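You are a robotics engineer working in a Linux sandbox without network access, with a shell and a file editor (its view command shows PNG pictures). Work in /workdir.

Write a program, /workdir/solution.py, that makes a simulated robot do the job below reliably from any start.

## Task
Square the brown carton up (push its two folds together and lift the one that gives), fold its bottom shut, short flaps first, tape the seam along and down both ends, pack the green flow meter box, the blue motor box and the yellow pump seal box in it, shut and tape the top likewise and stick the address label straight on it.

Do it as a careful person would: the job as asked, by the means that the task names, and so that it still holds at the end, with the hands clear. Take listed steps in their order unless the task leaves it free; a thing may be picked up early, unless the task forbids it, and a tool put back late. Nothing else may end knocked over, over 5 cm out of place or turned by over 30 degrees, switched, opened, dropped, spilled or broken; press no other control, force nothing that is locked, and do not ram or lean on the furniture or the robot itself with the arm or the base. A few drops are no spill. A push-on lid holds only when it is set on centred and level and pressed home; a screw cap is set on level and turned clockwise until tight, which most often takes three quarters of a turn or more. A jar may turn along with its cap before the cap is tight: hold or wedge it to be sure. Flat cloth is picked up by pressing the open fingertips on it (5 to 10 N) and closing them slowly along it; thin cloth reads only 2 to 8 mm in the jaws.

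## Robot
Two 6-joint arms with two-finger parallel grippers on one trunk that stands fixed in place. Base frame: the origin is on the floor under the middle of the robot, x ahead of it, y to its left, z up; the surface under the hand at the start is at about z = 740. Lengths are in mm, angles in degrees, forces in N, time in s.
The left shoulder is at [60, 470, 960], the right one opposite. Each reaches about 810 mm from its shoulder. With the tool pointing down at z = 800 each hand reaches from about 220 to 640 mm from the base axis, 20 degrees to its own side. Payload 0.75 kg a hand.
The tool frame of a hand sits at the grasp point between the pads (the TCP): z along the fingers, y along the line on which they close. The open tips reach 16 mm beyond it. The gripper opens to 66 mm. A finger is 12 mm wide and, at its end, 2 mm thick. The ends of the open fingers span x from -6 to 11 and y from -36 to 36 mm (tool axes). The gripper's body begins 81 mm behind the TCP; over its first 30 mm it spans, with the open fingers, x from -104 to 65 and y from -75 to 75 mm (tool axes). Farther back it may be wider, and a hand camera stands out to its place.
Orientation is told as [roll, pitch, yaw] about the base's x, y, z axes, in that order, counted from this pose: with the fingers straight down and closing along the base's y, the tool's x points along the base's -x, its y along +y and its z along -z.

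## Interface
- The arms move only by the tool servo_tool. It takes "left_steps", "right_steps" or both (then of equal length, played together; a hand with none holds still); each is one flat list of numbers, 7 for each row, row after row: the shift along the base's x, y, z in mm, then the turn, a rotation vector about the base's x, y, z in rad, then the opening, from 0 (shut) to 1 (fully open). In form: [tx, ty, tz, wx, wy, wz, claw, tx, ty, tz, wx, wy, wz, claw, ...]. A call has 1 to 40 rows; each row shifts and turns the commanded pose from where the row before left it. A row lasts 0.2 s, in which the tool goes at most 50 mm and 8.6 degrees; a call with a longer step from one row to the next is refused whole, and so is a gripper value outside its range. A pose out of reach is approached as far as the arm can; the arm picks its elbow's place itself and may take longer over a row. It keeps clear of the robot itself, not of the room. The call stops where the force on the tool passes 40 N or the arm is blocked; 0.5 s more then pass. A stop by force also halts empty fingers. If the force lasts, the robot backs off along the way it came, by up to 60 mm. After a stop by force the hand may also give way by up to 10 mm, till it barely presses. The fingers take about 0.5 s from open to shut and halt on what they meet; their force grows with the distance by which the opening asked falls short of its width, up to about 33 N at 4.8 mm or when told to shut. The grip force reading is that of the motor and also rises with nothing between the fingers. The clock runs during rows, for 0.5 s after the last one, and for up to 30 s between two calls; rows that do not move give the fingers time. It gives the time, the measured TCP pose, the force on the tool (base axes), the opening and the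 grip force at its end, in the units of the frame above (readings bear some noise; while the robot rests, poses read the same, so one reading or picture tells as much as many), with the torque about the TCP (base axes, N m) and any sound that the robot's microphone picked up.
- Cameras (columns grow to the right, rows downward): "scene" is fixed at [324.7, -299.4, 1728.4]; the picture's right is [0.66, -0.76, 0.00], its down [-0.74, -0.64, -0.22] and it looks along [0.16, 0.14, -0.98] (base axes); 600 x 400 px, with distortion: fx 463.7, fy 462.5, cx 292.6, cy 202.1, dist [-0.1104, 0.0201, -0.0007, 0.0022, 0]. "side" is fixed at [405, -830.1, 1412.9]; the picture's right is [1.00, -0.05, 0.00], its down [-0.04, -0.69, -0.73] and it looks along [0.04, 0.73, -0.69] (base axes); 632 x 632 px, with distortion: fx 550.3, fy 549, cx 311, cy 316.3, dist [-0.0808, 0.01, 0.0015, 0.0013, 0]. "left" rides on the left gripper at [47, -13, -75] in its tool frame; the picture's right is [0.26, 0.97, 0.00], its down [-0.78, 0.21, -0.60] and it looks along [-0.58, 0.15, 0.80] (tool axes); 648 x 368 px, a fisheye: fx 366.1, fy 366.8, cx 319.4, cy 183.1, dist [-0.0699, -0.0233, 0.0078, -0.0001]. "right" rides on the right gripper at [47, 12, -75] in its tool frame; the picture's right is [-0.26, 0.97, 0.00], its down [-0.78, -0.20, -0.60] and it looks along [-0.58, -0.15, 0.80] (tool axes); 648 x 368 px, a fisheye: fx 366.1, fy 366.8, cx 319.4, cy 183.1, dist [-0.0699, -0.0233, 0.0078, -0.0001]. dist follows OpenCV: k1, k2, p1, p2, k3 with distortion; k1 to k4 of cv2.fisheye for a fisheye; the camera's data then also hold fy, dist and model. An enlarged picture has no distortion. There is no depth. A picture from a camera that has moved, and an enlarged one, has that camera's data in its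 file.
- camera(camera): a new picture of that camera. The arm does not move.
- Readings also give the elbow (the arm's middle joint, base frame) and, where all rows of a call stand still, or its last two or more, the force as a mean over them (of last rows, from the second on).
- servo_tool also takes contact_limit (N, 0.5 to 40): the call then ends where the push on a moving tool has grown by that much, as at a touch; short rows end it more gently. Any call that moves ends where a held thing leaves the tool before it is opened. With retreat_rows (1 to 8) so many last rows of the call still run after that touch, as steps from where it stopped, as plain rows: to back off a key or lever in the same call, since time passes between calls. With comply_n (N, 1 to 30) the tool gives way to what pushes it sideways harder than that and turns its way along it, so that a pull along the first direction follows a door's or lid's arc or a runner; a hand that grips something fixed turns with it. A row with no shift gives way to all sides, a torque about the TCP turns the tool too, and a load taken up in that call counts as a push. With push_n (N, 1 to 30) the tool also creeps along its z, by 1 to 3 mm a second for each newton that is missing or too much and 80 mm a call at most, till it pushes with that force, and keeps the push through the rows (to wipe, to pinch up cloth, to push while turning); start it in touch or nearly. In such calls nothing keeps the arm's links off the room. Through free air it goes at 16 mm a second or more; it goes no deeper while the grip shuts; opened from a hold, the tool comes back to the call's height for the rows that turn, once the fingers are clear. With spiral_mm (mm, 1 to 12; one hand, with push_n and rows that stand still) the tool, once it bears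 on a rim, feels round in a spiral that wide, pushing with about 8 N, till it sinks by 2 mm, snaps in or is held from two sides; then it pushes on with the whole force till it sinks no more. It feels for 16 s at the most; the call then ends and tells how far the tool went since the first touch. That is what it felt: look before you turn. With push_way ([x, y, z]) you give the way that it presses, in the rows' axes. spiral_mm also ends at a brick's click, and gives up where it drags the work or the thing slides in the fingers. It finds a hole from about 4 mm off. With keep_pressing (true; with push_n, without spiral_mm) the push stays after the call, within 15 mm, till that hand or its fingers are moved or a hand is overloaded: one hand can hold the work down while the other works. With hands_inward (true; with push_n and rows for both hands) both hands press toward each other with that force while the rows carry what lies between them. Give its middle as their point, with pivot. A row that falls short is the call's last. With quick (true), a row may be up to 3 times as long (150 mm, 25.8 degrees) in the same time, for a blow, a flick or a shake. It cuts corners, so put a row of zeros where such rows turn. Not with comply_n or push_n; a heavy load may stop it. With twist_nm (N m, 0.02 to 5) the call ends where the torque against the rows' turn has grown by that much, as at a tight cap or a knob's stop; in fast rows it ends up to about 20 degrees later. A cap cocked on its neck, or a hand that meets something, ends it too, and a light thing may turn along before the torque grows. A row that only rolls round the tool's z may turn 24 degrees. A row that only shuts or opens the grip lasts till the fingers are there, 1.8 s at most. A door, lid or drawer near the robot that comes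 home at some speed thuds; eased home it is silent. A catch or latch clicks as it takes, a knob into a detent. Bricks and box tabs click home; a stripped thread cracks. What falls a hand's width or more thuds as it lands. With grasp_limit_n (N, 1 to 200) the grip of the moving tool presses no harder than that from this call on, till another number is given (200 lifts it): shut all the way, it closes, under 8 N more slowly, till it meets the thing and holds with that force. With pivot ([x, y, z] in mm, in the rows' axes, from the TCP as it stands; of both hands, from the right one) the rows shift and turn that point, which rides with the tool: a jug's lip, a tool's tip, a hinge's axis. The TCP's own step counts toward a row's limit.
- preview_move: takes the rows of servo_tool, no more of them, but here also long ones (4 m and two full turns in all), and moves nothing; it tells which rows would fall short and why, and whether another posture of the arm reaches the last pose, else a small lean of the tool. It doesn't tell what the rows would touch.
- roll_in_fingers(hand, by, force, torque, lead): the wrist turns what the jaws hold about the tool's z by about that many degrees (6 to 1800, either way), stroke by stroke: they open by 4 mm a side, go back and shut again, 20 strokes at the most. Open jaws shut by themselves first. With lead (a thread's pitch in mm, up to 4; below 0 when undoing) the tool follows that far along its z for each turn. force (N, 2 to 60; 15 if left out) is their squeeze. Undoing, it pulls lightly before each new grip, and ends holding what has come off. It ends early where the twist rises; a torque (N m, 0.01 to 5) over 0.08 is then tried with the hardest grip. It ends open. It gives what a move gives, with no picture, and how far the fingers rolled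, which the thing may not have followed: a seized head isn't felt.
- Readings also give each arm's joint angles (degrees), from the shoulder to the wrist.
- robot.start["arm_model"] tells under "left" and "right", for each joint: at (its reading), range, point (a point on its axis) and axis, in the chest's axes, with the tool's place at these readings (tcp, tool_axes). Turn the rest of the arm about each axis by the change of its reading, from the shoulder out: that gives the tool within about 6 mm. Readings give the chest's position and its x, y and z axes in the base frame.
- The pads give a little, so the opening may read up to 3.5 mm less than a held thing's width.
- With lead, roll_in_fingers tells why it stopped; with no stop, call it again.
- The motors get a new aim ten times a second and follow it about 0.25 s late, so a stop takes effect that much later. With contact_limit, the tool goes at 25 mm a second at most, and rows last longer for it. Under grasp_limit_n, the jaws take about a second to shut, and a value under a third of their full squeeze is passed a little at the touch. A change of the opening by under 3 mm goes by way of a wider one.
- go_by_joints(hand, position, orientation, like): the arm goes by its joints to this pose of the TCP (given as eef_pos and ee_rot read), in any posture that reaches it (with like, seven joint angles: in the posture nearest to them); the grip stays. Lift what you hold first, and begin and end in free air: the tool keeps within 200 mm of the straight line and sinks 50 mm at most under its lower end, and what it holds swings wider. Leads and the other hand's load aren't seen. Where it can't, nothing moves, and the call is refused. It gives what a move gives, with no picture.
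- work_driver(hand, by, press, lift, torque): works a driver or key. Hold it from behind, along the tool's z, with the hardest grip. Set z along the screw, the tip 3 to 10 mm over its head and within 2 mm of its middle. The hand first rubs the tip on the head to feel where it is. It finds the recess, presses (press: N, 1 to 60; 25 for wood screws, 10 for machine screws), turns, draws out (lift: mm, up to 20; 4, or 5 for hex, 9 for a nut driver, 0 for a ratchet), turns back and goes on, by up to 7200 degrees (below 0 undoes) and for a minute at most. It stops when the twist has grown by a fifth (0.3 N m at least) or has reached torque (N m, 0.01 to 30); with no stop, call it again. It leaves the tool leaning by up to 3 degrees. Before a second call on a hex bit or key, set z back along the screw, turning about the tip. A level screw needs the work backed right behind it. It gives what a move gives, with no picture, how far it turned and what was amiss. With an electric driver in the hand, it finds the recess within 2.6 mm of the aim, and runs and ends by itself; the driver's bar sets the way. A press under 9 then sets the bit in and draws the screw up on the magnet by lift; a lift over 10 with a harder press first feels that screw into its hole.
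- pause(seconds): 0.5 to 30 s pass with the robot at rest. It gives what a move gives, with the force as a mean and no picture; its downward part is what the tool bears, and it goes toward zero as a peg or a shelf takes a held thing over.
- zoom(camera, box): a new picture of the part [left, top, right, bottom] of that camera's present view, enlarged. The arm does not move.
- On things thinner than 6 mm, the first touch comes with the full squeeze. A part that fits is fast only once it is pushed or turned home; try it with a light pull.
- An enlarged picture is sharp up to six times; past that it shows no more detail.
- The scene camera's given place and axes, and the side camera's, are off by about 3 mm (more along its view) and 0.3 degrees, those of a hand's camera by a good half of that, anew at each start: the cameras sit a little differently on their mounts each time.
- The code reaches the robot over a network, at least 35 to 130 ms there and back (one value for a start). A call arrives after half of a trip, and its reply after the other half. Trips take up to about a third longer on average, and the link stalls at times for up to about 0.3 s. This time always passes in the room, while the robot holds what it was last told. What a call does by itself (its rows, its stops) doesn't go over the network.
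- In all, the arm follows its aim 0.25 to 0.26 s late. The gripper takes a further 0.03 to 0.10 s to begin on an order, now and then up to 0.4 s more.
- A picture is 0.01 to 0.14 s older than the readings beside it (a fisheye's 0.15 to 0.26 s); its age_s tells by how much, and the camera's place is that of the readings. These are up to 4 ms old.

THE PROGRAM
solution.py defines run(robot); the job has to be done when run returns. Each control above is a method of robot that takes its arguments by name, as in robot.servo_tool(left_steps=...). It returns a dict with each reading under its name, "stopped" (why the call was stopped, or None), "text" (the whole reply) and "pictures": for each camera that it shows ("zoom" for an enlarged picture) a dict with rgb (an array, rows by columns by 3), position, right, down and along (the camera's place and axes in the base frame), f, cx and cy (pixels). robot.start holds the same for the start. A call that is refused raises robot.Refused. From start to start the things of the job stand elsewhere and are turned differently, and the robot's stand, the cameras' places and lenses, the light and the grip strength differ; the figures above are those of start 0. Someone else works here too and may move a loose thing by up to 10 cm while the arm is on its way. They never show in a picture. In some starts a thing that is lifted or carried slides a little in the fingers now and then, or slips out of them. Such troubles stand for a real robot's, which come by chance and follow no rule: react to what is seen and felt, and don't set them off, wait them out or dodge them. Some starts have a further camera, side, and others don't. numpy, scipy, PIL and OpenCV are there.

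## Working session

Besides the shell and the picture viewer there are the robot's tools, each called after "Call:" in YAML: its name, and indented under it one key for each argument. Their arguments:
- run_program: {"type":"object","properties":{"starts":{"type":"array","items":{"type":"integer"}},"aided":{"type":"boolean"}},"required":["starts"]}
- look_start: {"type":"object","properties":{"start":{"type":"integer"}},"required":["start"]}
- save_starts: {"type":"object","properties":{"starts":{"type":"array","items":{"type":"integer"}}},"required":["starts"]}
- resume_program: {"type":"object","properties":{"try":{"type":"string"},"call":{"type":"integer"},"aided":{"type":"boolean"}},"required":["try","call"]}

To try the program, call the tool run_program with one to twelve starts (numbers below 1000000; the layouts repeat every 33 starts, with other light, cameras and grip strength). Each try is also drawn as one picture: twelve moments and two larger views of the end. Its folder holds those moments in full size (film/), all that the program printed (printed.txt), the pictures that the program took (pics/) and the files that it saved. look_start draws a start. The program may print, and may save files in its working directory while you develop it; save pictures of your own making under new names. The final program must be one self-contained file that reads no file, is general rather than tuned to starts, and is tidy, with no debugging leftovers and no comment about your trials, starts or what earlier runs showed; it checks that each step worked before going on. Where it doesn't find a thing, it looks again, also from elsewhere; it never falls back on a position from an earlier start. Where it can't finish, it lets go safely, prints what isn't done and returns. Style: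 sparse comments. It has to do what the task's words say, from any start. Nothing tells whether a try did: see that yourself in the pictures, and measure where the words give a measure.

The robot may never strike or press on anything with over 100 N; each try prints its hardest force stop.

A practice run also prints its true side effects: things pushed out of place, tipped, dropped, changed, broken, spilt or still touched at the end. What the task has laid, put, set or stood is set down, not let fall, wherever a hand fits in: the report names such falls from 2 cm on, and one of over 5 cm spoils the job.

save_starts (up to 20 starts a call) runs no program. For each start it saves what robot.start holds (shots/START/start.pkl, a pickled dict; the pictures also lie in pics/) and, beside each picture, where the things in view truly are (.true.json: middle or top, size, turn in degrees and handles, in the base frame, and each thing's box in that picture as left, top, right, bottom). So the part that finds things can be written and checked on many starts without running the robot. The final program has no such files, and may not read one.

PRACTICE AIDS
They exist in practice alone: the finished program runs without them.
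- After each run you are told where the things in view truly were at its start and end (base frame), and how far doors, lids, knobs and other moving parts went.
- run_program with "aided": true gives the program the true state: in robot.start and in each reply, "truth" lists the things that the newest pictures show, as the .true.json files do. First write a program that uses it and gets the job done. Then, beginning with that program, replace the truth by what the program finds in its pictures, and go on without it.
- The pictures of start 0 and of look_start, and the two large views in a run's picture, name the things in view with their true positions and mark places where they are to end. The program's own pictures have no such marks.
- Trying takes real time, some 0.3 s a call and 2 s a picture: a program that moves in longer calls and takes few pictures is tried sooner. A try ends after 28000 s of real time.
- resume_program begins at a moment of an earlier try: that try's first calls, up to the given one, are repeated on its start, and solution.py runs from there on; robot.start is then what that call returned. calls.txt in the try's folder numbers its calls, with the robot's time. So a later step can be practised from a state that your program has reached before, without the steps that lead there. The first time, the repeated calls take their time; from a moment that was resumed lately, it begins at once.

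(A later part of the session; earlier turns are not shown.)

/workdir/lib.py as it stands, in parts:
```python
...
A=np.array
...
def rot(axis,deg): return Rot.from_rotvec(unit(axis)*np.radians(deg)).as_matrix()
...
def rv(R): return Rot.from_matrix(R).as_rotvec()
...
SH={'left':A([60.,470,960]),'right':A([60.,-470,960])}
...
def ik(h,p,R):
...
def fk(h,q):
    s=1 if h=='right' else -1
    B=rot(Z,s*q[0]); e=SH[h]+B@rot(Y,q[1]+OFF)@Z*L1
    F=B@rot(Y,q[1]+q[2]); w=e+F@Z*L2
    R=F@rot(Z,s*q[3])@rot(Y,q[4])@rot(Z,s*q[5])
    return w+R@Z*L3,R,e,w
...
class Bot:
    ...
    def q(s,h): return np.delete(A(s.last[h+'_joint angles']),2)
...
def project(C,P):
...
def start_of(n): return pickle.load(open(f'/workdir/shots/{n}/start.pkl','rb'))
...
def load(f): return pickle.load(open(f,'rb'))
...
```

Call:
run_program:
  starts: [2,11,40]
  aided: true

```text
start 2: the program ran to its end; ended at 160 s after 61 calls; force stops 0; side effects: none; picture: runs/060_start2/film.png
truly, at the start (base frame, mm): brown carton middle [437.0, -243.0, 742.0], turned -11.0 degrees; green flow meter box middle [439.0, 201.0, 759.0], turned -140.0 degrees; brown carton inside top [429.0, -287.0, 823.0], turned -11.0 degrees; blue motor box middle [463.0, -39.0, 760.0], turned 143.0 degrees; yellow pump seal box middle [316.0, -53.0, 754.0], turned -109.0 degrees; address label middle [568.0, 113.0, 815.0], turned -72.0 degrees; brown carton left wall middle [413.0, -239.0, 748.0], turned to 2.0 degrees (shut 90.0, open 0.0); brown carton left bottom flap middle [396.0, -324.0, 748.0], turned to 0.0 degrees (shut 90.0, open 0.0); brown carton front bottom flap middle [420.0, -333.0, 742.0], turned to 0.0 degrees (shut 90.0, open 0.0); brown carton left top flap middle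 [430.0, -153.0, 748.0], turned to 0.0 degrees (shut 90.0, open 0.0); brown carton front top flap middle [455.0, -154.0, 742.0], turned to 0.0 degrees (shut 90.0, open 0.0); label feeder middle [599.0, 123.0, 777.0], turned -72.0 degrees; brown carton back wall middle [594.0, -274.0, 751.0], turned to 178.0 degrees (shut 90.0, open 0.0); brown carton back bottom flap middle [576.0, -364.0, 751.0], turned to 0.0 degrees (shut 90.0, open 0.0); brown carton back top flap middle [612.0, -185.0, 751.0], turned to 0.0 degrees (shut 90.0, open 0.0)
truly, at the end (base frame, mm): brown carton middle [437.0, -243.0, 742.0], turned -11.0 degrees; green flow meter box middle [439.0, 201.0, 759.0], turned -140.0 degrees; brown carton inside top [429.0, -287.0, 823.0], turned -11.0 degrees; blue motor box middle [463.0, -39.0, 760.0], turned 143.0 degrees; yellow pump seal box middle [316.0, -53.0, 754.0], turned -109.0 degrees; address label middle [568.0, 113.0, 815.0], turned -72.0 degrees; red tape gun middle [436.0, -568.0, 769.0], turned 20.0 degrees; torn diaphragm middle [370.0, 860.0, 748.0], turned -90.0 degrees; new diaphragm middle [380.0, 980.0, 748.0], turned 90.0 degrees; orange scrap tray middle [520.0, 930.0, 755.0], turned -90.0 degrees
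truly, parts that move: brown carton left wall turns from 90 (shut) to 0 (open) degrees: 2 at the start, 2 to 2 on the way, 2 at the end; brown carton left bottom flap turns from 90 (shut) to 0 (open) degrees: 0 at the start, 0 to 0 on the way, 0 at the end; brown carton front bottom flap turns from 90 (shut) to 0 (open) degrees: 0 at the start, 0 to 0 on the way, 0 at the end; brown carton left top flap turns from 90 (shut) to 0 (open) degrees: 0 at the start, 0 to 0 on the way, 0 at the end; brown carton front top flap turns from 90 (shut) to 0 (open) degrees: 0 at the start, 0 to 0 on the way, 0 at the end; brown carton back wall turns from 90 (shut) to 0 (open) degrees: 178 at the start, 178 to 178 on the way, 178 at the end; brown carton back bottom flap turns from 90 (shut) to 0 (open) degrees: 0 at the start, 0 to 0 on the way, 0 at the end; brown carton back top flap turns from 90 (shut) to 0 (open) degrees: 0 at the start, 0 to 0 on the way, 0 at the end

start 11: the program ran to its end; ended at 159 s after 61 calls; force stops 0; side effects: none; picture: runs/060_start11/film.png
truly, at the start (base frame, mm): brown carton middle [390.0, -139.0, 742.0], turned -92.0 degrees; green flow meter box middle [351.0, 129.0, 759.0], turned -3.0 degrees; brown carton inside top [346.0, -138.0, 823.0], turned -92.0 degrees; blue motor box middle [428.0, 18.0, 760.0], turned 27.0 degrees; yellow pump seal box middle [437.0, 229.0, 754.0], turned 64.0 degrees; address label middle [561.0, 178.0, 815.0], turned -115.0 degrees; brown carton left bottom flap middle [304.0, -112.0, 748.0], turned to 0.0 degrees (shut 90.0, open 0.0); brown carton front bottom flap middle [299.0, -137.0, 742.0], turned to 0.0 degrees (shut 90.0, open 0.0); brown carton left wall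 middle [391.0, -114.0, 748.0], turned to 2.0 degrees (shut 90.0, open 0.0); brown carton back bottom flap middle [295.0, -296.0, 751.0], turned to 0.0 degrees (shut 90.0, open 0.0); brown carton back wall middle [386.0, -299.0, 751.0], turned to 178.0 degrees (shut 90.0, open 0.0); brown carton left top flap middle [478.0, -116.0, 748.0], turned to 0.0 degrees (shut 90.0, open 0.0); brown carton front top flap middle [482.0, -142.0, 742.0], turned to 0.0 degrees (shut 90.0, open 0.0); label feeder middle [591.0, 165.0, 777.0], turned -115.0 degrees; brown carton back top flap middle [477.0, -301.0, 751.0], turned to 0.0 degrees (shut 90.0, open 0.0)
truly, at the end (base frame, mm): brown carton middle [390.0, -139.0, 742.0], turned -92.0 degrees; green flow meter box middle [351.0, 129.0, 759.0], turned -3.0 degrees; brown carton inside top [346.0, -138.0, 823.0], turned -92.0 degrees; blue motor box middle [428.0, 18.0, 760.0], turned 27.0 degrees; yellow pump seal box middle [437.0, 229.0, 754.0], turned 64.0 degrees; address label middle [561.0, 178.0, 815.0], turned -115.0 degrees; red tape gun middle [465.0, -555.0, 769.0], turned -8.0 degrees; torn diaphragm middle [370.0, 910.0, 748.0], turned -90.0 degrees
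truly, parts that move: brown carton left bottom flap turns from 90 (shut) to 0 (open) degrees: 0 at the start, 0 to 0 on the way, 0 at the end; brown carton front bottom flap turns from 90 (shut) to 0 (open) degrees: 0 at the start, 0 to 0 on the way, 0 at the end; brown carton left wall turns from 90 (shut) to 0 (open) degrees: 2 at the start, 2 to 2 on the way, 2 at the end; brown carton back bottom flap turns from 90 (shut) to 0 (open) degrees: 0 at the start, 0 to 0 on the way, 0 at the end; brown carton back wall turns from 90 (shut) to 0 (open) degrees: 178 at the start, 178 to 178 on the way, 178 at the end; brown carton left top flap turns from 90 (shut) to 0 (open) degrees: 0 at the start, 0 to 0 on the way, 0 at the end; brown carton front top flap turns from 90 (shut) to 0 (open) degrees: 0 at the start, 0 to 0 on the way, 0 at the end; brown carton back top flap turns from 90 (shut) to 0 (open) degrees: 0 at the start, 0 to 0 on the way, 0 at the end

start 40: the program ran to its end; ended at 158 s after 61 calls; force stops 0; side effects: none; picture: runs/060_start40/film.png
truly, at the start (base frame, mm): brown carton middle [436.0, -91.0, 742.0], turned -94.0 degrees; green flow meter box middle [415.0, 381.0, 759.0], turned -19.0 degrees; brown carton inside top [391.0, -87.0, 823.0], turned -94.0 degrees; blue motor box middle [327.0, 108.0, 760.0], turned 116.0 degrees; yellow pump seal box middle [454.0, 123.0, 754.0], turned 158.0 degrees; address label middle [560.0, 268.0, 815.0], turned -70.0 degrees; label feeder middle [591.0, 279.0, 777.0], turned -70.0 degrees; brown carton left bottom flap middle [351.0, -59.0, 748.0], turned to 0.0 degrees (shut 90.0, open 0.0); brown carton front bottom flap middle [345.0, -84.0, 742.0], turned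 to 0.0 degrees (shut 90.0, open 0.0); brown carton left wall middle [438.0, -66.0, 748.0], turned to 2.0 degrees (shut 90.0, open 0.0); brown carton back bottom flap middle [333.0, -243.0, 751.0], turned to 0.0 degrees (shut 90.0, open 0.0); brown carton back wall middle [424.0, -250.0, 751.0], turned to 178.0 degrees (shut 90.0, open 0.0); brown carton left top flap middle [525.0, -72.0, 748.0], turned to 0.0 degrees (shut 90.0, open 0.0); brown carton front top flap middle [527.0, -98.0, 742.0], turned to 0.0 degrees (shut 90.0, open 0.0); brown carton back top flap middle [515.0, -257.0, 751.0], turned to 0.0 degrees (shut 90.0, open 0.0)
truly, at the end (base frame, mm): brown carton middle [436.0, -91.0, 742.0], turned -94.0 degrees; green flow meter box middle [415.0, 381.0, 759.0], turned -19.0 degrees; brown carton inside top [391.0, -87.0, 823.0], turned -94.0 degrees; blue motor box middle [327.0, 108.0, 760.0], turned 116.0 degrees; yellow pump seal box middle [454.0, 123.0, 754.0], turned 158.0 degrees; address label middle [560.0, 268.0, 815.0], turned -70.0 degrees; red tape gun middle [464.0, -438.0, 769.0], turned -5.0 degrees; torn diaphragm middle [370.0, 1010.0, 748.0], turned -90.0 degrees
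truly, parts that move: brown carton left bottom flap turns from 90 (shut) to 0 (open) degrees: 0 at the start, 0 to 0 on the way, 0 at the end; brown carton front bottom flap turns from 90 (shut) to 0 (open) degrees: 0 at the start, 0 to 0 on the way, 0 at the end; brown carton left wall turns from 90 (shut) to 0 (open) degrees: 2 at the start, 2 to 2 on the way, 2 at the end; brown carton back bottom flap turns from 90 (shut) to 0 (open) degrees: 0 at the start, 0 to 0 on the way, 0 at the end; brown carton back wall turns from 90 (shut) to 0 (open) degrees: 178 at the start, 178 to 178 on the way, 178 at the end; brown carton left top flap turns from 90 (shut) to 0 (open) degrees: 0 at the start, 0 to 0 on the way, 0 at the end; brown carton front top flap turns from 90 (shut) to 0 (open) degrees: 0 at the start, 0 to 0 on the way, 0 at the end; brown carton back top flap turns from 90 (shut) to 0 (open) degrees: 0 at the start, 0 to 0 on the way, 0 at the end
```

```bash
cd /workdir; cat > t3.py <<'E'
from lib import *
import glob
def levers(h,q):
    p,R,e,w=fk(h,q); s=1 if h=='right' else -1
    B=rot(Z,s*q[0]); F=B@rot(Y,q[1]+q[2]); g=lambda ax,o,pt:np.cross(pt-o,-Z)@ax/1000
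    a4=F@Z*s; a5=F@rot(Z,s*q[3])@Y; a1=B@Y; c=w+R[:,2]*90
    return A([0,(g(a1,SH[h],e)+g(a1,SH[h],w)+g(a1,SH[h],c))/3,(g(a1,e,w)+g(a1,e,c))/2,g(a4,w,c),g(a5,w,c),g(R[:,2]*s,w,w-R[:,0]*20)])
for run in sorted(glob.glob('runs/060*')):
  D=load(run+'/fr.pkl')
  for h in SH:
    d=[x for x in D if x[0]==h]; S=A([np.sign(x[3]-x[2]) for x in d]); E=A([x[4]-x[3] for x in d]); L=A([levers(h,x[3]) for x in d]); E2=A([x[5]-x[4] for x in d]); sp=A([x[1]%2 for x in d])
    print(run[-7:],h,'creep',np.abs(E2).max(0))
    for j in range(6):
        M=np.c_[np.ones(len(d)),L[:,j],-S[:,j],-S[:,j]*np.abs(L[:,j]),-S[:,j]*sp]; k=np.linalg.lstsq(M,E[:,j],rcond=None)[0]
        M2=np.c_[np.ones(len(d)),-S[:,j]]; k2=np.linalg.lstsq(M2,E[:,j],rcond=None)[0]
        print('  ',j,k.round(2),'res %.2f'%np.std(M@k-E[:,j]),'| simple',k2.round(2),'%.2f'%np.std(M2@k2-E[:,j]),'L %.2f %.2f'%(L[:,j].min(),L[:,j].max()))
E
./py t3.py
```

```text
start11 left creep [0.1 0.2 0.4 0.3 0.2 0.3]
   0 [-0.22 -0.    0.29  0.   -0.05] res 0.57 | simple [-0.22  0.27] 0.57 L 0.00 0.00
   1 [-0.69  7.58  1.4  -1.79 -0.16] res 0.73 | simple [1.33 0.68] 0.91 L 0.11 0.38
   2 [  5.13 -23.85   0.15   1.55  -0.41] res 1.19 | simple [-2.01  0.38] 1.33 L 0.22 0.33
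   3 [ 1.06 11.71  0.42 -5.01  0.08] res 0.56 | simple [1.01 0.38] 0.74 L -0.08 0.07
   4 [ 2.22 31.8   0.17  0.78 -0.29] res 0.78 | simple [2.35 0.24] 1.13 L -0.07 0.04
   5 [ -0.77  88.12   0.72 -12.83  -0.19] res 1.06 | simple [-0.65  0.39] 1.22 L -0.01 0.02
start11 right creep [0.1 0.3 0.2 0.3 0.3 0.2]
   0 [-0.05  0.    0.08  0.    0.12] res 0.36 | simple [-0.07  0.14] 0.36 L 0.00 0.00
   1 [-0.87  4.63  0.16  1.78  0.06] res 0.38 | simple [0.68 0.71] 0.43 L 0.22 0.43
   2 [ 1.9  -8.48  3.16 -8.71 -0.43] res 0.70 | simple [-0.56  0.38] 0.75 L 0.27 0.33
   3 [ 0.33 11.76  0.52 -2.58 -0.09] res 0.73 | simple [0.4  0.56] 0.88 L -0.07 0.08
   4 [ 0.37 -7.03 -0.06 15.05 -0.06] res 0.49 | simple [0.35 0.13] 0.50 L -0.05 0.05
   5 [ -0.51 114.24   0.1    9.76  -0.17] res 0.63 | simple [-0.6   0.05] 1.10 L -0.02 0.01
_start2 left creep [0.1 0.3 0.3 0.4 0.2 0.3]
   0 [-0.4  -0.    0.31  0.    0.07] res 0.50 | simple [-0.4   0.34] 0.50 L 0.00 0.00
   1 [-0.95  8.25  1.39 -1.79 -0.05] res 0.74 | simple [1.25 0.7 ] 0.93 L 0.11 0.38
   2 [  6.28 -28.62   1.21  -2.42  -0.31] res 1.19 | simple [-2.28  0.3 ] 1.37 L 0.22 0.33
   3 [ 1.06 14.35  0.46 -7.62  0.06] res 0.68 | simple [1.   0.35] 0.90 L -0.08 0.07
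   4 [ 2.75 31.43  0.16  0.5  -0.28] res 0.74 | simple [2.88 0.22] 1.09 L -0.07 0.04
   5 [ -0.8   83.93   0.88 -13.4   -0.28] res 1.20 | simple [-0.7   0.51] 1.34 L -0.01 0.02
_start2 right creep [0.1 0.2 0.2 0.3 0.3 0.2]
   0 [-0.17  0.    0.19  0.    0.08] res 0.26 | simple [-0.18  0.23] 0.26 L 0.00 0.00
   1 [-0.45  3.16  0.53  0.69  0.02] res 0.39 | simple [0.62 0.72] 0.42 L 0.22 0.43
   2 [  0.77  -2.96   5.37 -15.35  -0.45] res 0.64 | simple [-0.08  0.65] 0.70 L 0.27 0.33
   3 [ 0.04 12.06  0.47 -2.65 -0.07] res 0.60 | simple [0.11 0.52] 0.78 L -0.07 0.08
   4 [ 0.08 -5.71  0.06 10.6  -0.1 ] res 0.51 | simple [0.07 0.16] 0.52 L -0.05 0.05
   5 [-0.39 77.64  0.33  4.14 -0.24] res 0.50 | simple [-0.44  0.22] 0.79 L -0.02 0.01
start40 left creep [0.1 0.3 0.3 0.3 0.5 0.5]
   0 [-0.26 -0.    0.35  0.   -0.  ] res 0.50 | simple [-0.26  0.35] 0.50 L 0.00 0.00
   1 [-0.3   5.39  0.95 -0.72 -0.05] res 0.61 | simple [1.13 0.62] 0.71 L 0.11 0.38
   2 [  3.83 -17.     1.91  -4.3   -0.3 ] res 0.92 | simple [-1.27  0.45] 1.01 L 0.22 0.33
   3 [ 1.3  12.65  0.36 -3.   -0.1 ] res 0.48 | simple [1.25 0.33] 0.71 L -0.08 0.07
   4 [ 1.23 25.57  0.28 -5.94 -0.35] res 0.75 | simple [1.34 0.14] 0.99 L -0.07 0.04
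   5 [-0.91 63.31  0.77 -8.18 -0.29] res 0.87 | simple [-0.84  0.47] 0.98 L -0.01 0.02
start40 right creep [0.1 0.2 0.3 0.3 0.2 0.3]
   0 [-0.28  0.    0.14  0.    0.03] res 0.27 | simple [-0.28  0.16] 0.27 L 0.00 0.00
   1 [-0.52  3.17  0.22  1.82 -0.11] res 0.53 | simple [0.52 0.73] 0.55 L 0.22 0.43
   2 [  3.54 -13.67   4.08 -11.62  -0.31] res 0.96 | simple [-0.46  0.49] 1.00 L 0.27 0.33
   3 [ 0.47 10.06  0.57 -3.37 -0.1 ] res 0.76 | simple [0.53 0.55] 0.86 L -0.07 0.08
   4 [ 0.45 -5.66  0.06 11.96 -0.12] res 0.53 | simple [0.43 0.17] 0.54 L -0.05 0.05
   5 [ -0.65 112.95   0.26   0.07  -0.14] res 0.68 | simple [-0.75  0.17] 1.12 L -0.02 0.01
```

```bash
cd /workdir; cat > t4.py <<'E'
from lib import *
import glob
for run in sorted(glob.glob('runs/060*'))[1:2]:
  D=load(run+'/fr.pkl')
  for h in SH:
    d=[x for x in D if x[0]==h]
    for x in d[:24:1]:
        p,R=fk(h,x[3])[:2]; p1,R1=x[6]; p2,R2=fk(h,x[4])[:2]
        print(h[0],x[1],(p1-p).round(),np.degrees(rv(R1@R.T)).round(1),'dq',(x[4]-x[3]).round(1),np.sign(x[3]-x[2]).astype(int),'fk',np.abs(p2-p1).max().round())
E
./py t4.py
```

```text
l 0 [-0. -1. 11.] [-1.1  0.2  0.2] dq [-0.5 -0.7 -1.5  0.8  2.2 -0.1] [-1  1  1  1 -1 -1] fk 1.0
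l 1 [-3.  5.  3.] [-0.9  1.8  0.4] dq [-1.3 -0.2 -0.6  1.9  2.  -1.2] [ 1  1 -1 -1 -1 -1] fk 0.0
l 2 [-3.  4.  3.] [-0.2  1.4  0.5] dq [-0.6 -0.4  0.2  1.   1.2  0.1] [ 1  1 -1  1  1 -1] fk 0.0
l 3 [-0. -2.  0.] [ 0.1  2.2 -0.4] dq [-0.2  1.5 -2.   0.5  2.6  0.6] [-1 -1  1  1 -1 -1] fk 0.0
l 4 [-4. -1.  3.] [-1.1  1.8 -0.7] dq [-0.4  0.2 -0.6  1.8  1.8 -1. ] [-1  1 -1 -1  1  1] fk 0.0
l 5 [-1. -2. -2.] [-0.8  2.7 -0.7] dq [-0.5  1.5 -1.9  1.9  2.9 -1.4] [-1 -1  1 -1 -1 -1] fk 1.0
l 6 [2. 1. 5.] [-0.5  2.1 -0.3] dq [-1.4  1.5 -3.1  2.6  2.8 -2.7] [ 1 -1  1 -1  1  1] fk 2.0
l 7 [ 1. -1.  9.] [-1.2  1.8  0.4] dq [-1.1  0.8 -2.7  1.8  2.7 -2.2] [-1 -1  1 -1  1 -1] fk 0.0
l 8 [-4.  6.  3.] [0.3 2.7 0.5] dq [-1.1  0.6 -1.3  0.9  3.4 -0.6] [ 1  1 -1  1 -1 -1] fk 0.0
l 9 [-1.  2.  6.] [-0.3  2.5  0.8] dq [-1.   0.8 -2.2  1.4  2.9 -1.6] [ 1  1 -1 -1  1  1] fk 0.0
l 10 [-2. -2.  7.] [-0.2  2.6 -0.3] dq [-0.3  1.1 -2.5  1.2  3.6 -1.4] [-1 -1  1  1 -1  1] fk 1.0
l 11 [-5.  1.  4.] [-1.   1.5 -1.1] dq [-0.7 -0.1 -0.5  1.4  2.2 -1.5] [-1  1 -1  1 -1  1] fk 0.0
l 12 [ 3.  4. -1.] [0.3 3.3 0.3] dq [-1.3  2.4 -2.4  1.2  3.4  0.4] [ 1 -1 -1  1  1 -1] fk 1.0
l 13 [4. 1. 3.] [ 0.1  1.8 -0.3] dq [-0.9  1.4 -1.8  0.6  2.3  0.5] [ 1 -1  1  1 -1  1] fk 1.0
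l 14 [-1. -3.  5.] [ 0.1  1.8 -1.9] dq [-0.2  1.5 -2.5 -0.1  3.2  1.2] [-1 -1  1  1 -1 -1] fk 1.0
l 15 [-1. -2.  5.] [ 0.3  1.5 -1.7] dq [-0.1  1.1 -2.2 -1.4  2.4  2.4] [-1 -1  1  1  1 -1] fk 0.0
l 16 [-2. -3.  8.] [-0.6 -0.2 -1.1] dq [ 0.5 -0.2 -1.2 -0.1  0.9  1.1] [-1  1  1  1  1  1] fk 0.0
l 17 [-1. -2.  8.] [-0.8 -0.7 -0.1] dq [ 0.6 -0.8 -0.4  0.8  0.   0.4] [-1  1  1  1  1  1] fk 1.0
l 18 [-4. -0.  5.] [-1.  -0.   0.3] dq [-0.1 -1.1  0.8  0.5  0.6  0.6] [-1  1 -1 -1 -1  1] fk 0.0
l 19 [ 1.  2. -5.] [-1.4  1.6 -0.3] dq [-0.7  1.   0.1  0.2  1.3  1. ] [ 1 -1 -1 -1 -1 -1] fk 1.0
l 20 [-2.  4.  1.] [-1.   1.6 -0.9] dq [-1.1  0.2 -0.6 -1.5  2.8  2.2] [ 1  1 -1 -1 -1 -1] fk 1.0
l 21 [-1.  4. -0.] [-0.3  1.2 -0.9] dq [-0.9  0.3 -0.6 -0.1  2.2  0.4] [ 1  1 -1 -1  1  1] fk 1.0
l 22 [ 3.  2. -2.] [-0.7  2.  -0.3] dq [-1.   1.4 -1.2  1.3  2.  -0.8] [ 1 -1  1 -1  1  1] fk 0.0
l 23 [ 3.  1. -4.] [1.1 3.3 0.4] dq [-1.1  2.5 -2.5  1.1  3.4  0.3] [ 1 -1 -1 -1  1 -1] fk 1.0
r 0 [-1. -1. -2.] [ 0.   0.7 -0.2] dq [-0.3  0.   0.4  0.2  0.3  0.1] [-1  1 -1  1  1 -1] fk 0.0
r 1 [ 3. -4.  4.] [ 0.2 -0.5 -0.9] dq [-0.9 -0.6 -0.  -0.1 -0.  -0. ] [ 1  1  1  1 -1  1] fk 1.0
r 2 [-4. -3. -1.] [-0.6 -0.4 -0.6] dq [-0.  -1.1  1.4 -0.4 -0.8  0.1] [-1  1 -1  1  1  1] fk 0.0
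r 3 [-1. -5. -3.] [-0.6  0.7 -1.7] dq [-0.7 -0.7  2.   0.3 -0.9  0.6] [ 1  1 -1 -1  1 -1] fk 0.0
r 4 [ -4.  -1. -14.] [-0.8  1.8  0.1] dq [ 0.1  0.9  1.4  0.3 -0.3 -0.2] [-1 -1 -1 -1 -1  1] fk 0.0
r 5 [ 3.  0. -2.] [-0.2  0.2 -0.5] dq [-0.3  0.8 -0.6  0.2  0.2  0. ] [ 1 -1  1 -1  1  1] fk 0.0
r 6 [ 3. -1. -9.] [-1.1  1.   0.2] dq [-0.1  1.3  0.2 -0.5  0.4 -0.3] [-1 -1 -1  1 -1  1] fk 1.0
r 7 [0. 1. 3.] [-0.3 -0.7 -0.8] dq [ 0.1 -0.6 -0.1 -0.  -0.3  0.8] [-1  1  1  1  1 -1] fk 0.0
r 8 [ -3.   0. -11.] [ 0.5  2.1 -0.2] dq [-0.3  0.6  1.5  0.8 -0.  -0. ] [-1 -1 -1 -1 -1 -1] fk 0.0
r 9 [ 1. -3.  4.] [ 0.5 -0.5 -0.4] dq [-0.7 -0.5 -0.1  0.3  0.1 -0.4] [ 1  1  1 -1 -1  1] fk 1.0
r 10 [-5. -2. -4.] [-0.5  0.6  0.5] dq [-0.  -0.3  1.1 -0.5  0.1 -0.6] [-1  1 -1  1 -1  1] fk 0.0
r 11 [-2. -3. -1.] [-0.1  0.1  0.1] dq [-0.3 -0.5  1.1 -0.1 -0.5 -0.4] [ 1  1 -1 -1  1  1] fk 0.0
r 12 [ 1.  0. -9.] [-0.5  0.7  0.3] dq [ 0.3  0.9  0.2 -0.4 -0.3 -0.3] [-1 -1  1  1 -1  1] fk 1.0
r 13 [ 4. -2. -4.] [ 0.   0.3 -0.9] dq [-0.5  1.  -0.5  0.2 -0.2  0.3] [ 1 -1  1 -1  1 -1] fk 0.0
r 14 [-2.  1. -3.] [0.3 0.3 0.9] dq [ 0.1 -0.3  1.   0.3 -0.5 -0.7] [-1  1 -1 -1  1  1] fk 1.0
r 15 [ 1. -1. -4.] [-0.1  0.4  1.1] dq [-0.1  0.1  0.6  0.1 -0.4 -1.2] [-1  1 -1 -1 -1  1] fk 1.0
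r 16 [-2. -1. -5.] [-0.6  1.2  0.5] dq [ 0.  -0.3  1.5 -0.6 -0.6 -0.8] [-1  1 -1  1 -1  1] fk 0.0
r 17 [ 6. -6. -6.] [-1.1  0.8 -0.1] dq [-0.1  1.8 -1.6 -1.2  0.5 -0.3] [ 1 -1  1  1  1  1] fk 0.0
r 18 [ 3. -5.  3.] [-1.1  0.4  0.4] dq [-0.2  0.8 -2.2 -1.3  1.7 -0.2] [ 1  1  1  1 -1  1] fk 1.0
r 19 [ 3. -3. -4.] [-0.9  1.4  0.5] dq [-0.1  1.6 -1.2 -0.8  0.8 -0.7] [ 1 -1  1 -1  1  1] fk 1.0
r 20 [-4.  3. -3.] [-0.6  1.6 -0.1] dq [ 0.6  0.3  0.4 -0.5  1.   0.1] [-1  1 -1 -1 -1 -1] fk 1.0
r 21 [ 1. -3. -6.] [-1.2  0.9 -0.5] dq [-0.   1.4 -0.6 -1.1  0.7  0.6] [ 1 -1  1  1 -1 -1] fk 1.0
r 22 [  2.  -4. -10.] [-1.8  1.4 -0.7] dq [ 0.1  1.3  0.2 -1.3  0.5  0.6] [ 1 -1 -1  1  1 -1] fk 1.0
r 23 [-2.  0. -3.] [-1.5  0.8  0.4] dq [ 0.6  0.5 -0.5 -1.3  0.9  0.2] [-1  1 -1  1  1  1] fk 0.0
```

```bash
cd /workdir; cat > t3.py <<'E'
from lib import *
import glob
from scipy.optimize import least_squares
def levers(h,q):
    p,R,e,w=fk(h,q); s=1 if h=='right' else -1
    B=rot(Z,s*q[0]); F=B@rot(Y,q[1]+q[2]); g=lambda ax,o,pt:np.cross(pt-o,-Z)@ax/1000
    a4=F@Z*s; a5=F@rot(Z,s*q[3])@Y; a1=B@Y; c=w+R[:,2]*90
    return A([0,(g(a1,SH[h],e)+g(a1,SH[h],w)+g(a1,SH[h],c))/3,(g(a1,e,w)+g(a1,e,c))/2,g(a4,w,c),g(a5,w,c),g(R[:,2]*s,w,w-R[:,0]*20)])
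for run in sorted(glob.glob('runs/060*')):
  D=load(run+'/fr.pkl')
  for h in SH:
    d=[x for x in D if x[0]==h]; S=A([np.sign(x[3]-x[2]) for x in d]); Qm=A([x[4] for x in d]); L=A([levers(h,x[3]) for x in d]); P=[fk(h,x[3])[:2] for x in d]
    def res(x):
        Q=A([ik(h,p+x[:3],R@Rot.from_rotvec(np.radians(x[3:6])).as_matrix())[0] for p,R in P])
        return (Qm-Q+S*x[6:12]-L*x[12:18]).ravel()
    r=least_squares(res,np.zeros(18),loss='soft_l1',f_scale=.3)
    print(run[-7:],h[0],'off',r.x[:6].round(1),'fr',r.x[6:12].round(2),'sag',r.x[13:].round(1),'res',r.fun.reshape(-1,6).std(0).round(2))
print(r.fun.reshape(-1,6).T.round(1))
E
./py t3.py
```

```text
start11 l off [ 1.1 -1.   9.5  1.1 -0.7  0.1] fr [0.26 0.62 0.52 0.23 0.18 0.34] sag [ 3.1  1.6  5.6  4.1 24.8] res [0.27 0.24 0.41 0.19 0.29 0.32]
start11 r off [ 0.9  0.2  7.3 -0.9 -0.6 -0.1] fr [0.2  0.72 0.44 0.25 0.1  0.25] sag [ 3.   1.5  5.3  5.2 15.2] res [0.19 0.23 0.39 0.12 0.24 0.23]
_start2 l off [-0.9  0.4 11.5  1.4 -0.6  0.1] fr [0.37 0.63 0.47 0.18 0.15 0.38] sag [3.9 0.9 6.  2.8 0. ] res [0.24 0.21 0.34 0.18 0.28 0.29]
_start2 r off [ 0.1 -1.2  5.5 -0.5 -0.8 -0. ] fr [0.28 0.71 0.6  0.25 0.17 0.37] sag [3.3 1.2 4.6 3.2 2.5] res [0.15 0.28 0.4  0.14 0.27 0.22]
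start40 l off [ 1.7 -1.4  7.   0.6 -1.   0.1] fr [0.31 0.57 0.51 0.2  0.12 0.45] sag [ 3.   1.6  6.2  2.1 12.6] res [0.2  0.21 0.33 0.21 0.27 0.25]
start40 r off [-1.1 -1.8  9.2 -1.  -0.6 -0. ] fr [0.23 0.7  0.51 0.23 0.16 0.4 ] sag [3.8 1.  4.3 4.5 2.9] res [0.1  0.2  0.3  0.13 0.18 0.17]
[[ 0.2  0.1 -0.2 -0.   0.  -0.1  0.3  0.2  0.   0.2 -0.   0.   0.   0.  -0.   0.  -0.1 -0.   0.   0.1  0.   0.2 -0.  -0.  -0.  -0.1 -0.1  0.   0.2  0.   0.1  0.1 -0.2  0.1 -0.   0.2 -0.1  0.1  0.1
   0.1  0.2  0.   0.1  0.2  0.1]
 [ 0.4  0.2 -0.2 -0.3 -0.1 -0.3 -0.2  0.   0.1 -0.1 -0.  -0.   0.1 -0.2  0.  -0.1  0.4 -0.1  0.2  0.   0.  -0.1  0.3  0.2 -0.3  0.  -0.1  0.2 -0.3  0.1  0.1  0.2 -0.1  0.2  0.1 -0.2 -0.2 -0.2  0.
   0.1 -0.2 -0.2  0.   0.4  0.4]
 [-0.2 -0.1  0.4  0.3 -0.1  0.1 -0.1  0.1 -0.1  0.3  0.  -0.3 -0.2  0.2  0.2  0.1 -0.9  0.1 -0.5 -0.2  0.2  0.1 -0.3 -0.3 -0.1  0.4 -0.  -0.3  0.5 -0.1 -0.3  0.1  0.   0.1 -0.   0.4  0.2  0.3 -0.2
  -0.2  0.3  0.4 -0.  -0.7 -0.5]
 [ 0.  -0.1 -0.   0.2 -0.  -0.2  0.1  0.2  0.1 -0.1  0.3  0.1 -0.1 -0.1  0.2 -0.1  0.2 -0.1 -0.1  0.1  0.1  0.2 -0.1  0.2  0.1  0.3 -0.1 -0.1  0.1  0.   0.2 -0.3  0.3 -0.  -0.  -0.   0.1  0.  -0.
  -0.   0.1 -0.1 -0.2  0.   0.2]
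 [ 0.1 -0.2 -0.2 -0.1  0.1 -0.1  0.3 -0.   0.1 -0.4 -0.2  0.  -0.  -0.1  0.  -0.2  0.1 -0.2  0.   0.  -0.3 -0.2 -0.1  0.1  0.1 -0.4 -0.2 -0.  -0.2 -0.   0.2  0.  -0.3 -0.1  0.  -0.1  0.1  0.1 -0.
   0.2 -0.1 -0.1  0.   0.4  0.3]
 [ 0.1  0.3 -0.3  0.2  0.2  0.   0.1 -0.2  0.2  0.   0.1 -0.1  0.2 -0.   0.2  0.1 -0.3 -0.1 -0.1 -0.1  0.   0.1 -0.1 -0.1  0.3 -0.3 -0.2  0.1 -0.5  0.  -0.1  0.1 -0.2  0.1  0.2  0.1 -0.2 -0.   0.1
  -0.1  0.   0.1 -0.2  0.1 -0.2]]
```

```bash
cd /workdir
cat > t3.py <<'E'
from lib import *
import glob
def things(s):
    T={}
    for f in glob.glob(f'shots/{s}/pics/*.true.json'):
        for t in json.load(open(f))['things']: T[t['name']]=t
    return T
def grey(rgb):
    p=rgb.reshape(-1,3)[::7].astype(float)+4; l=np.log(p[:,[0,2]]/p[:,1:2]); ok=(p[:,1]>45)&(p.max(1)<245); m=np.zeros(2)
    for r in (.35,.2,.1,.06):
        k=ok&(np.linalg.norm(l-m,axis=1)<r); m=np.median(l[k],0)
    return m,np.median(p[k,1])
if __name__=='__main__':
  S={}; G=[]
  for s in range(53):
    T=things(s); P=start_of(s)['pictures']
    for k,C in P.items():
        g,lum=grey(C['rgb']); G.append([*g,lum])
        if k in('left','right'): continue
        def samp(name,pts):
            u=project(C,pts).round().astype(int); H,W=C['rgb'].shape[:2]; u=u[(u>=0).all(1)&(u[:,0]<W)&(u[:,1]<H)]
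            if not len(u): return
            p=C['rgb'][u[:,1],u[:,0]].astype(float)+4; l=np.log(p[:,[0,2]]/p[:,1:2])-g; n=np.linalg.norm(l,axis=1)
            if name in('label','feeder','table'): S.setdefault(name,[]).append([*np.median(l,0),np.median(p[:,1])/lum]); return
            m=n>max(.25,.7*np.percentile(n,90))
            if m.sum()>3: S.setdefault(name,[]).append([*np.median(l[m],0),np.median(p[m,1])/lum])
        def grid(t,sx,sy,z,o=(0,0)): return A([A(t['centre'])*[1,1,0]+rot(Z,t['yaw'])@[o[0]+x*sx,o[1]+y*sy,z] for x in np.linspace(-.5,.5,15) for y in np.linspace(-.5,.5,15)])
        for n,t in T.items():
            if n.endswith('box'): samp(n[:5],grid(t,*t['size'][:2],t['foot_top_z'][1]))
            if n=='brown carton': samp('card',grid(t,150,200,750))
            if n=='address label': samp('label',grid(t,60,80,815))
            if n=='label feeder': samp('feeder',grid(t,100,20,815,(0,42)))
            if n=='red tape gun': samp('hub',grid(t,30,30,796,(36.5,9.5))); samp('roll',grid(t,6,30,794,(36.5+45,9.5))); samp('handle',grid(t,80,10,785,(-95,-17)))
  print('grey',np.percentile(G,[0,5,50,95,100],axis=0).T)
  for n,v in S.items(): print(n,len(v),*np.percentile(v,[3,15,50,85,97],axis=0).T)
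E
./py t3.py; cp t3.py stats.py
```

```text
grey [[ -0.32  -0.09  -0.03   0.02   0.04]
 [ -0.15  -0.03   0.02   0.07   0.12]
 [ 73.    99.   123.   150.   180.  ]]
card 96 [0.19 0.2  0.21 0.22 0.23] [-0.34 -0.34 -0.34 -0.33 -0.32] [0.76 0.99 1.07 1.22 1.38]
green 106 [-1.06 -0.95 -0.81 -0.67 -0.51] [-0.66 -0.59 -0.53 -0.45 -0.35] [0.65 0.97 1.26 1.43 1.66]
blue  104 [-0.66 -0.6  -0.49 -0.39 -0.3 ] [0.41 0.47 0.53 0.59 0.65] [0.42 0.66 0.95 1.05 1.15]
yello 106 [0.08 0.12 0.16 0.19 0.2 ] [-1.71 -1.44 -1.14 -0.91 -0.59] [0.88 1.27 1.72 1.84 2.13]
label 106 [-0.    0.01  0.02  0.03  0.04] [-0.05 -0.04 -0.03 -0.02 -0.01] [0.73 1.59 1.99 2.15 2.28]
feeder 84 [-0.05 -0.05 -0.04 -0.03  0.  ] [-0.01  0.03  0.04  0.05  0.05] [0.52 0.66 0.71 0.75 0.8 ]
hub 18 [0.74 0.79 1.02 1.04 1.66] [-0.19 -0.12 -0.1  -0.08 -0.06] [0.19 0.55 0.6  0.66 0.74]
roll 17 [0.24 0.35 0.39 0.42 0.42] [-0.78 -0.75 -0.63 -0.45 -0.3 ] [0.92 1.   1.03 1.14 1.19]
handle 16 [0.51 0.78 0.92 0.98 1.02] [-0.11 -0.1  -0.09 -0.06 -0.03] [0.56 0.6  0.66 0.76 0.81]
```

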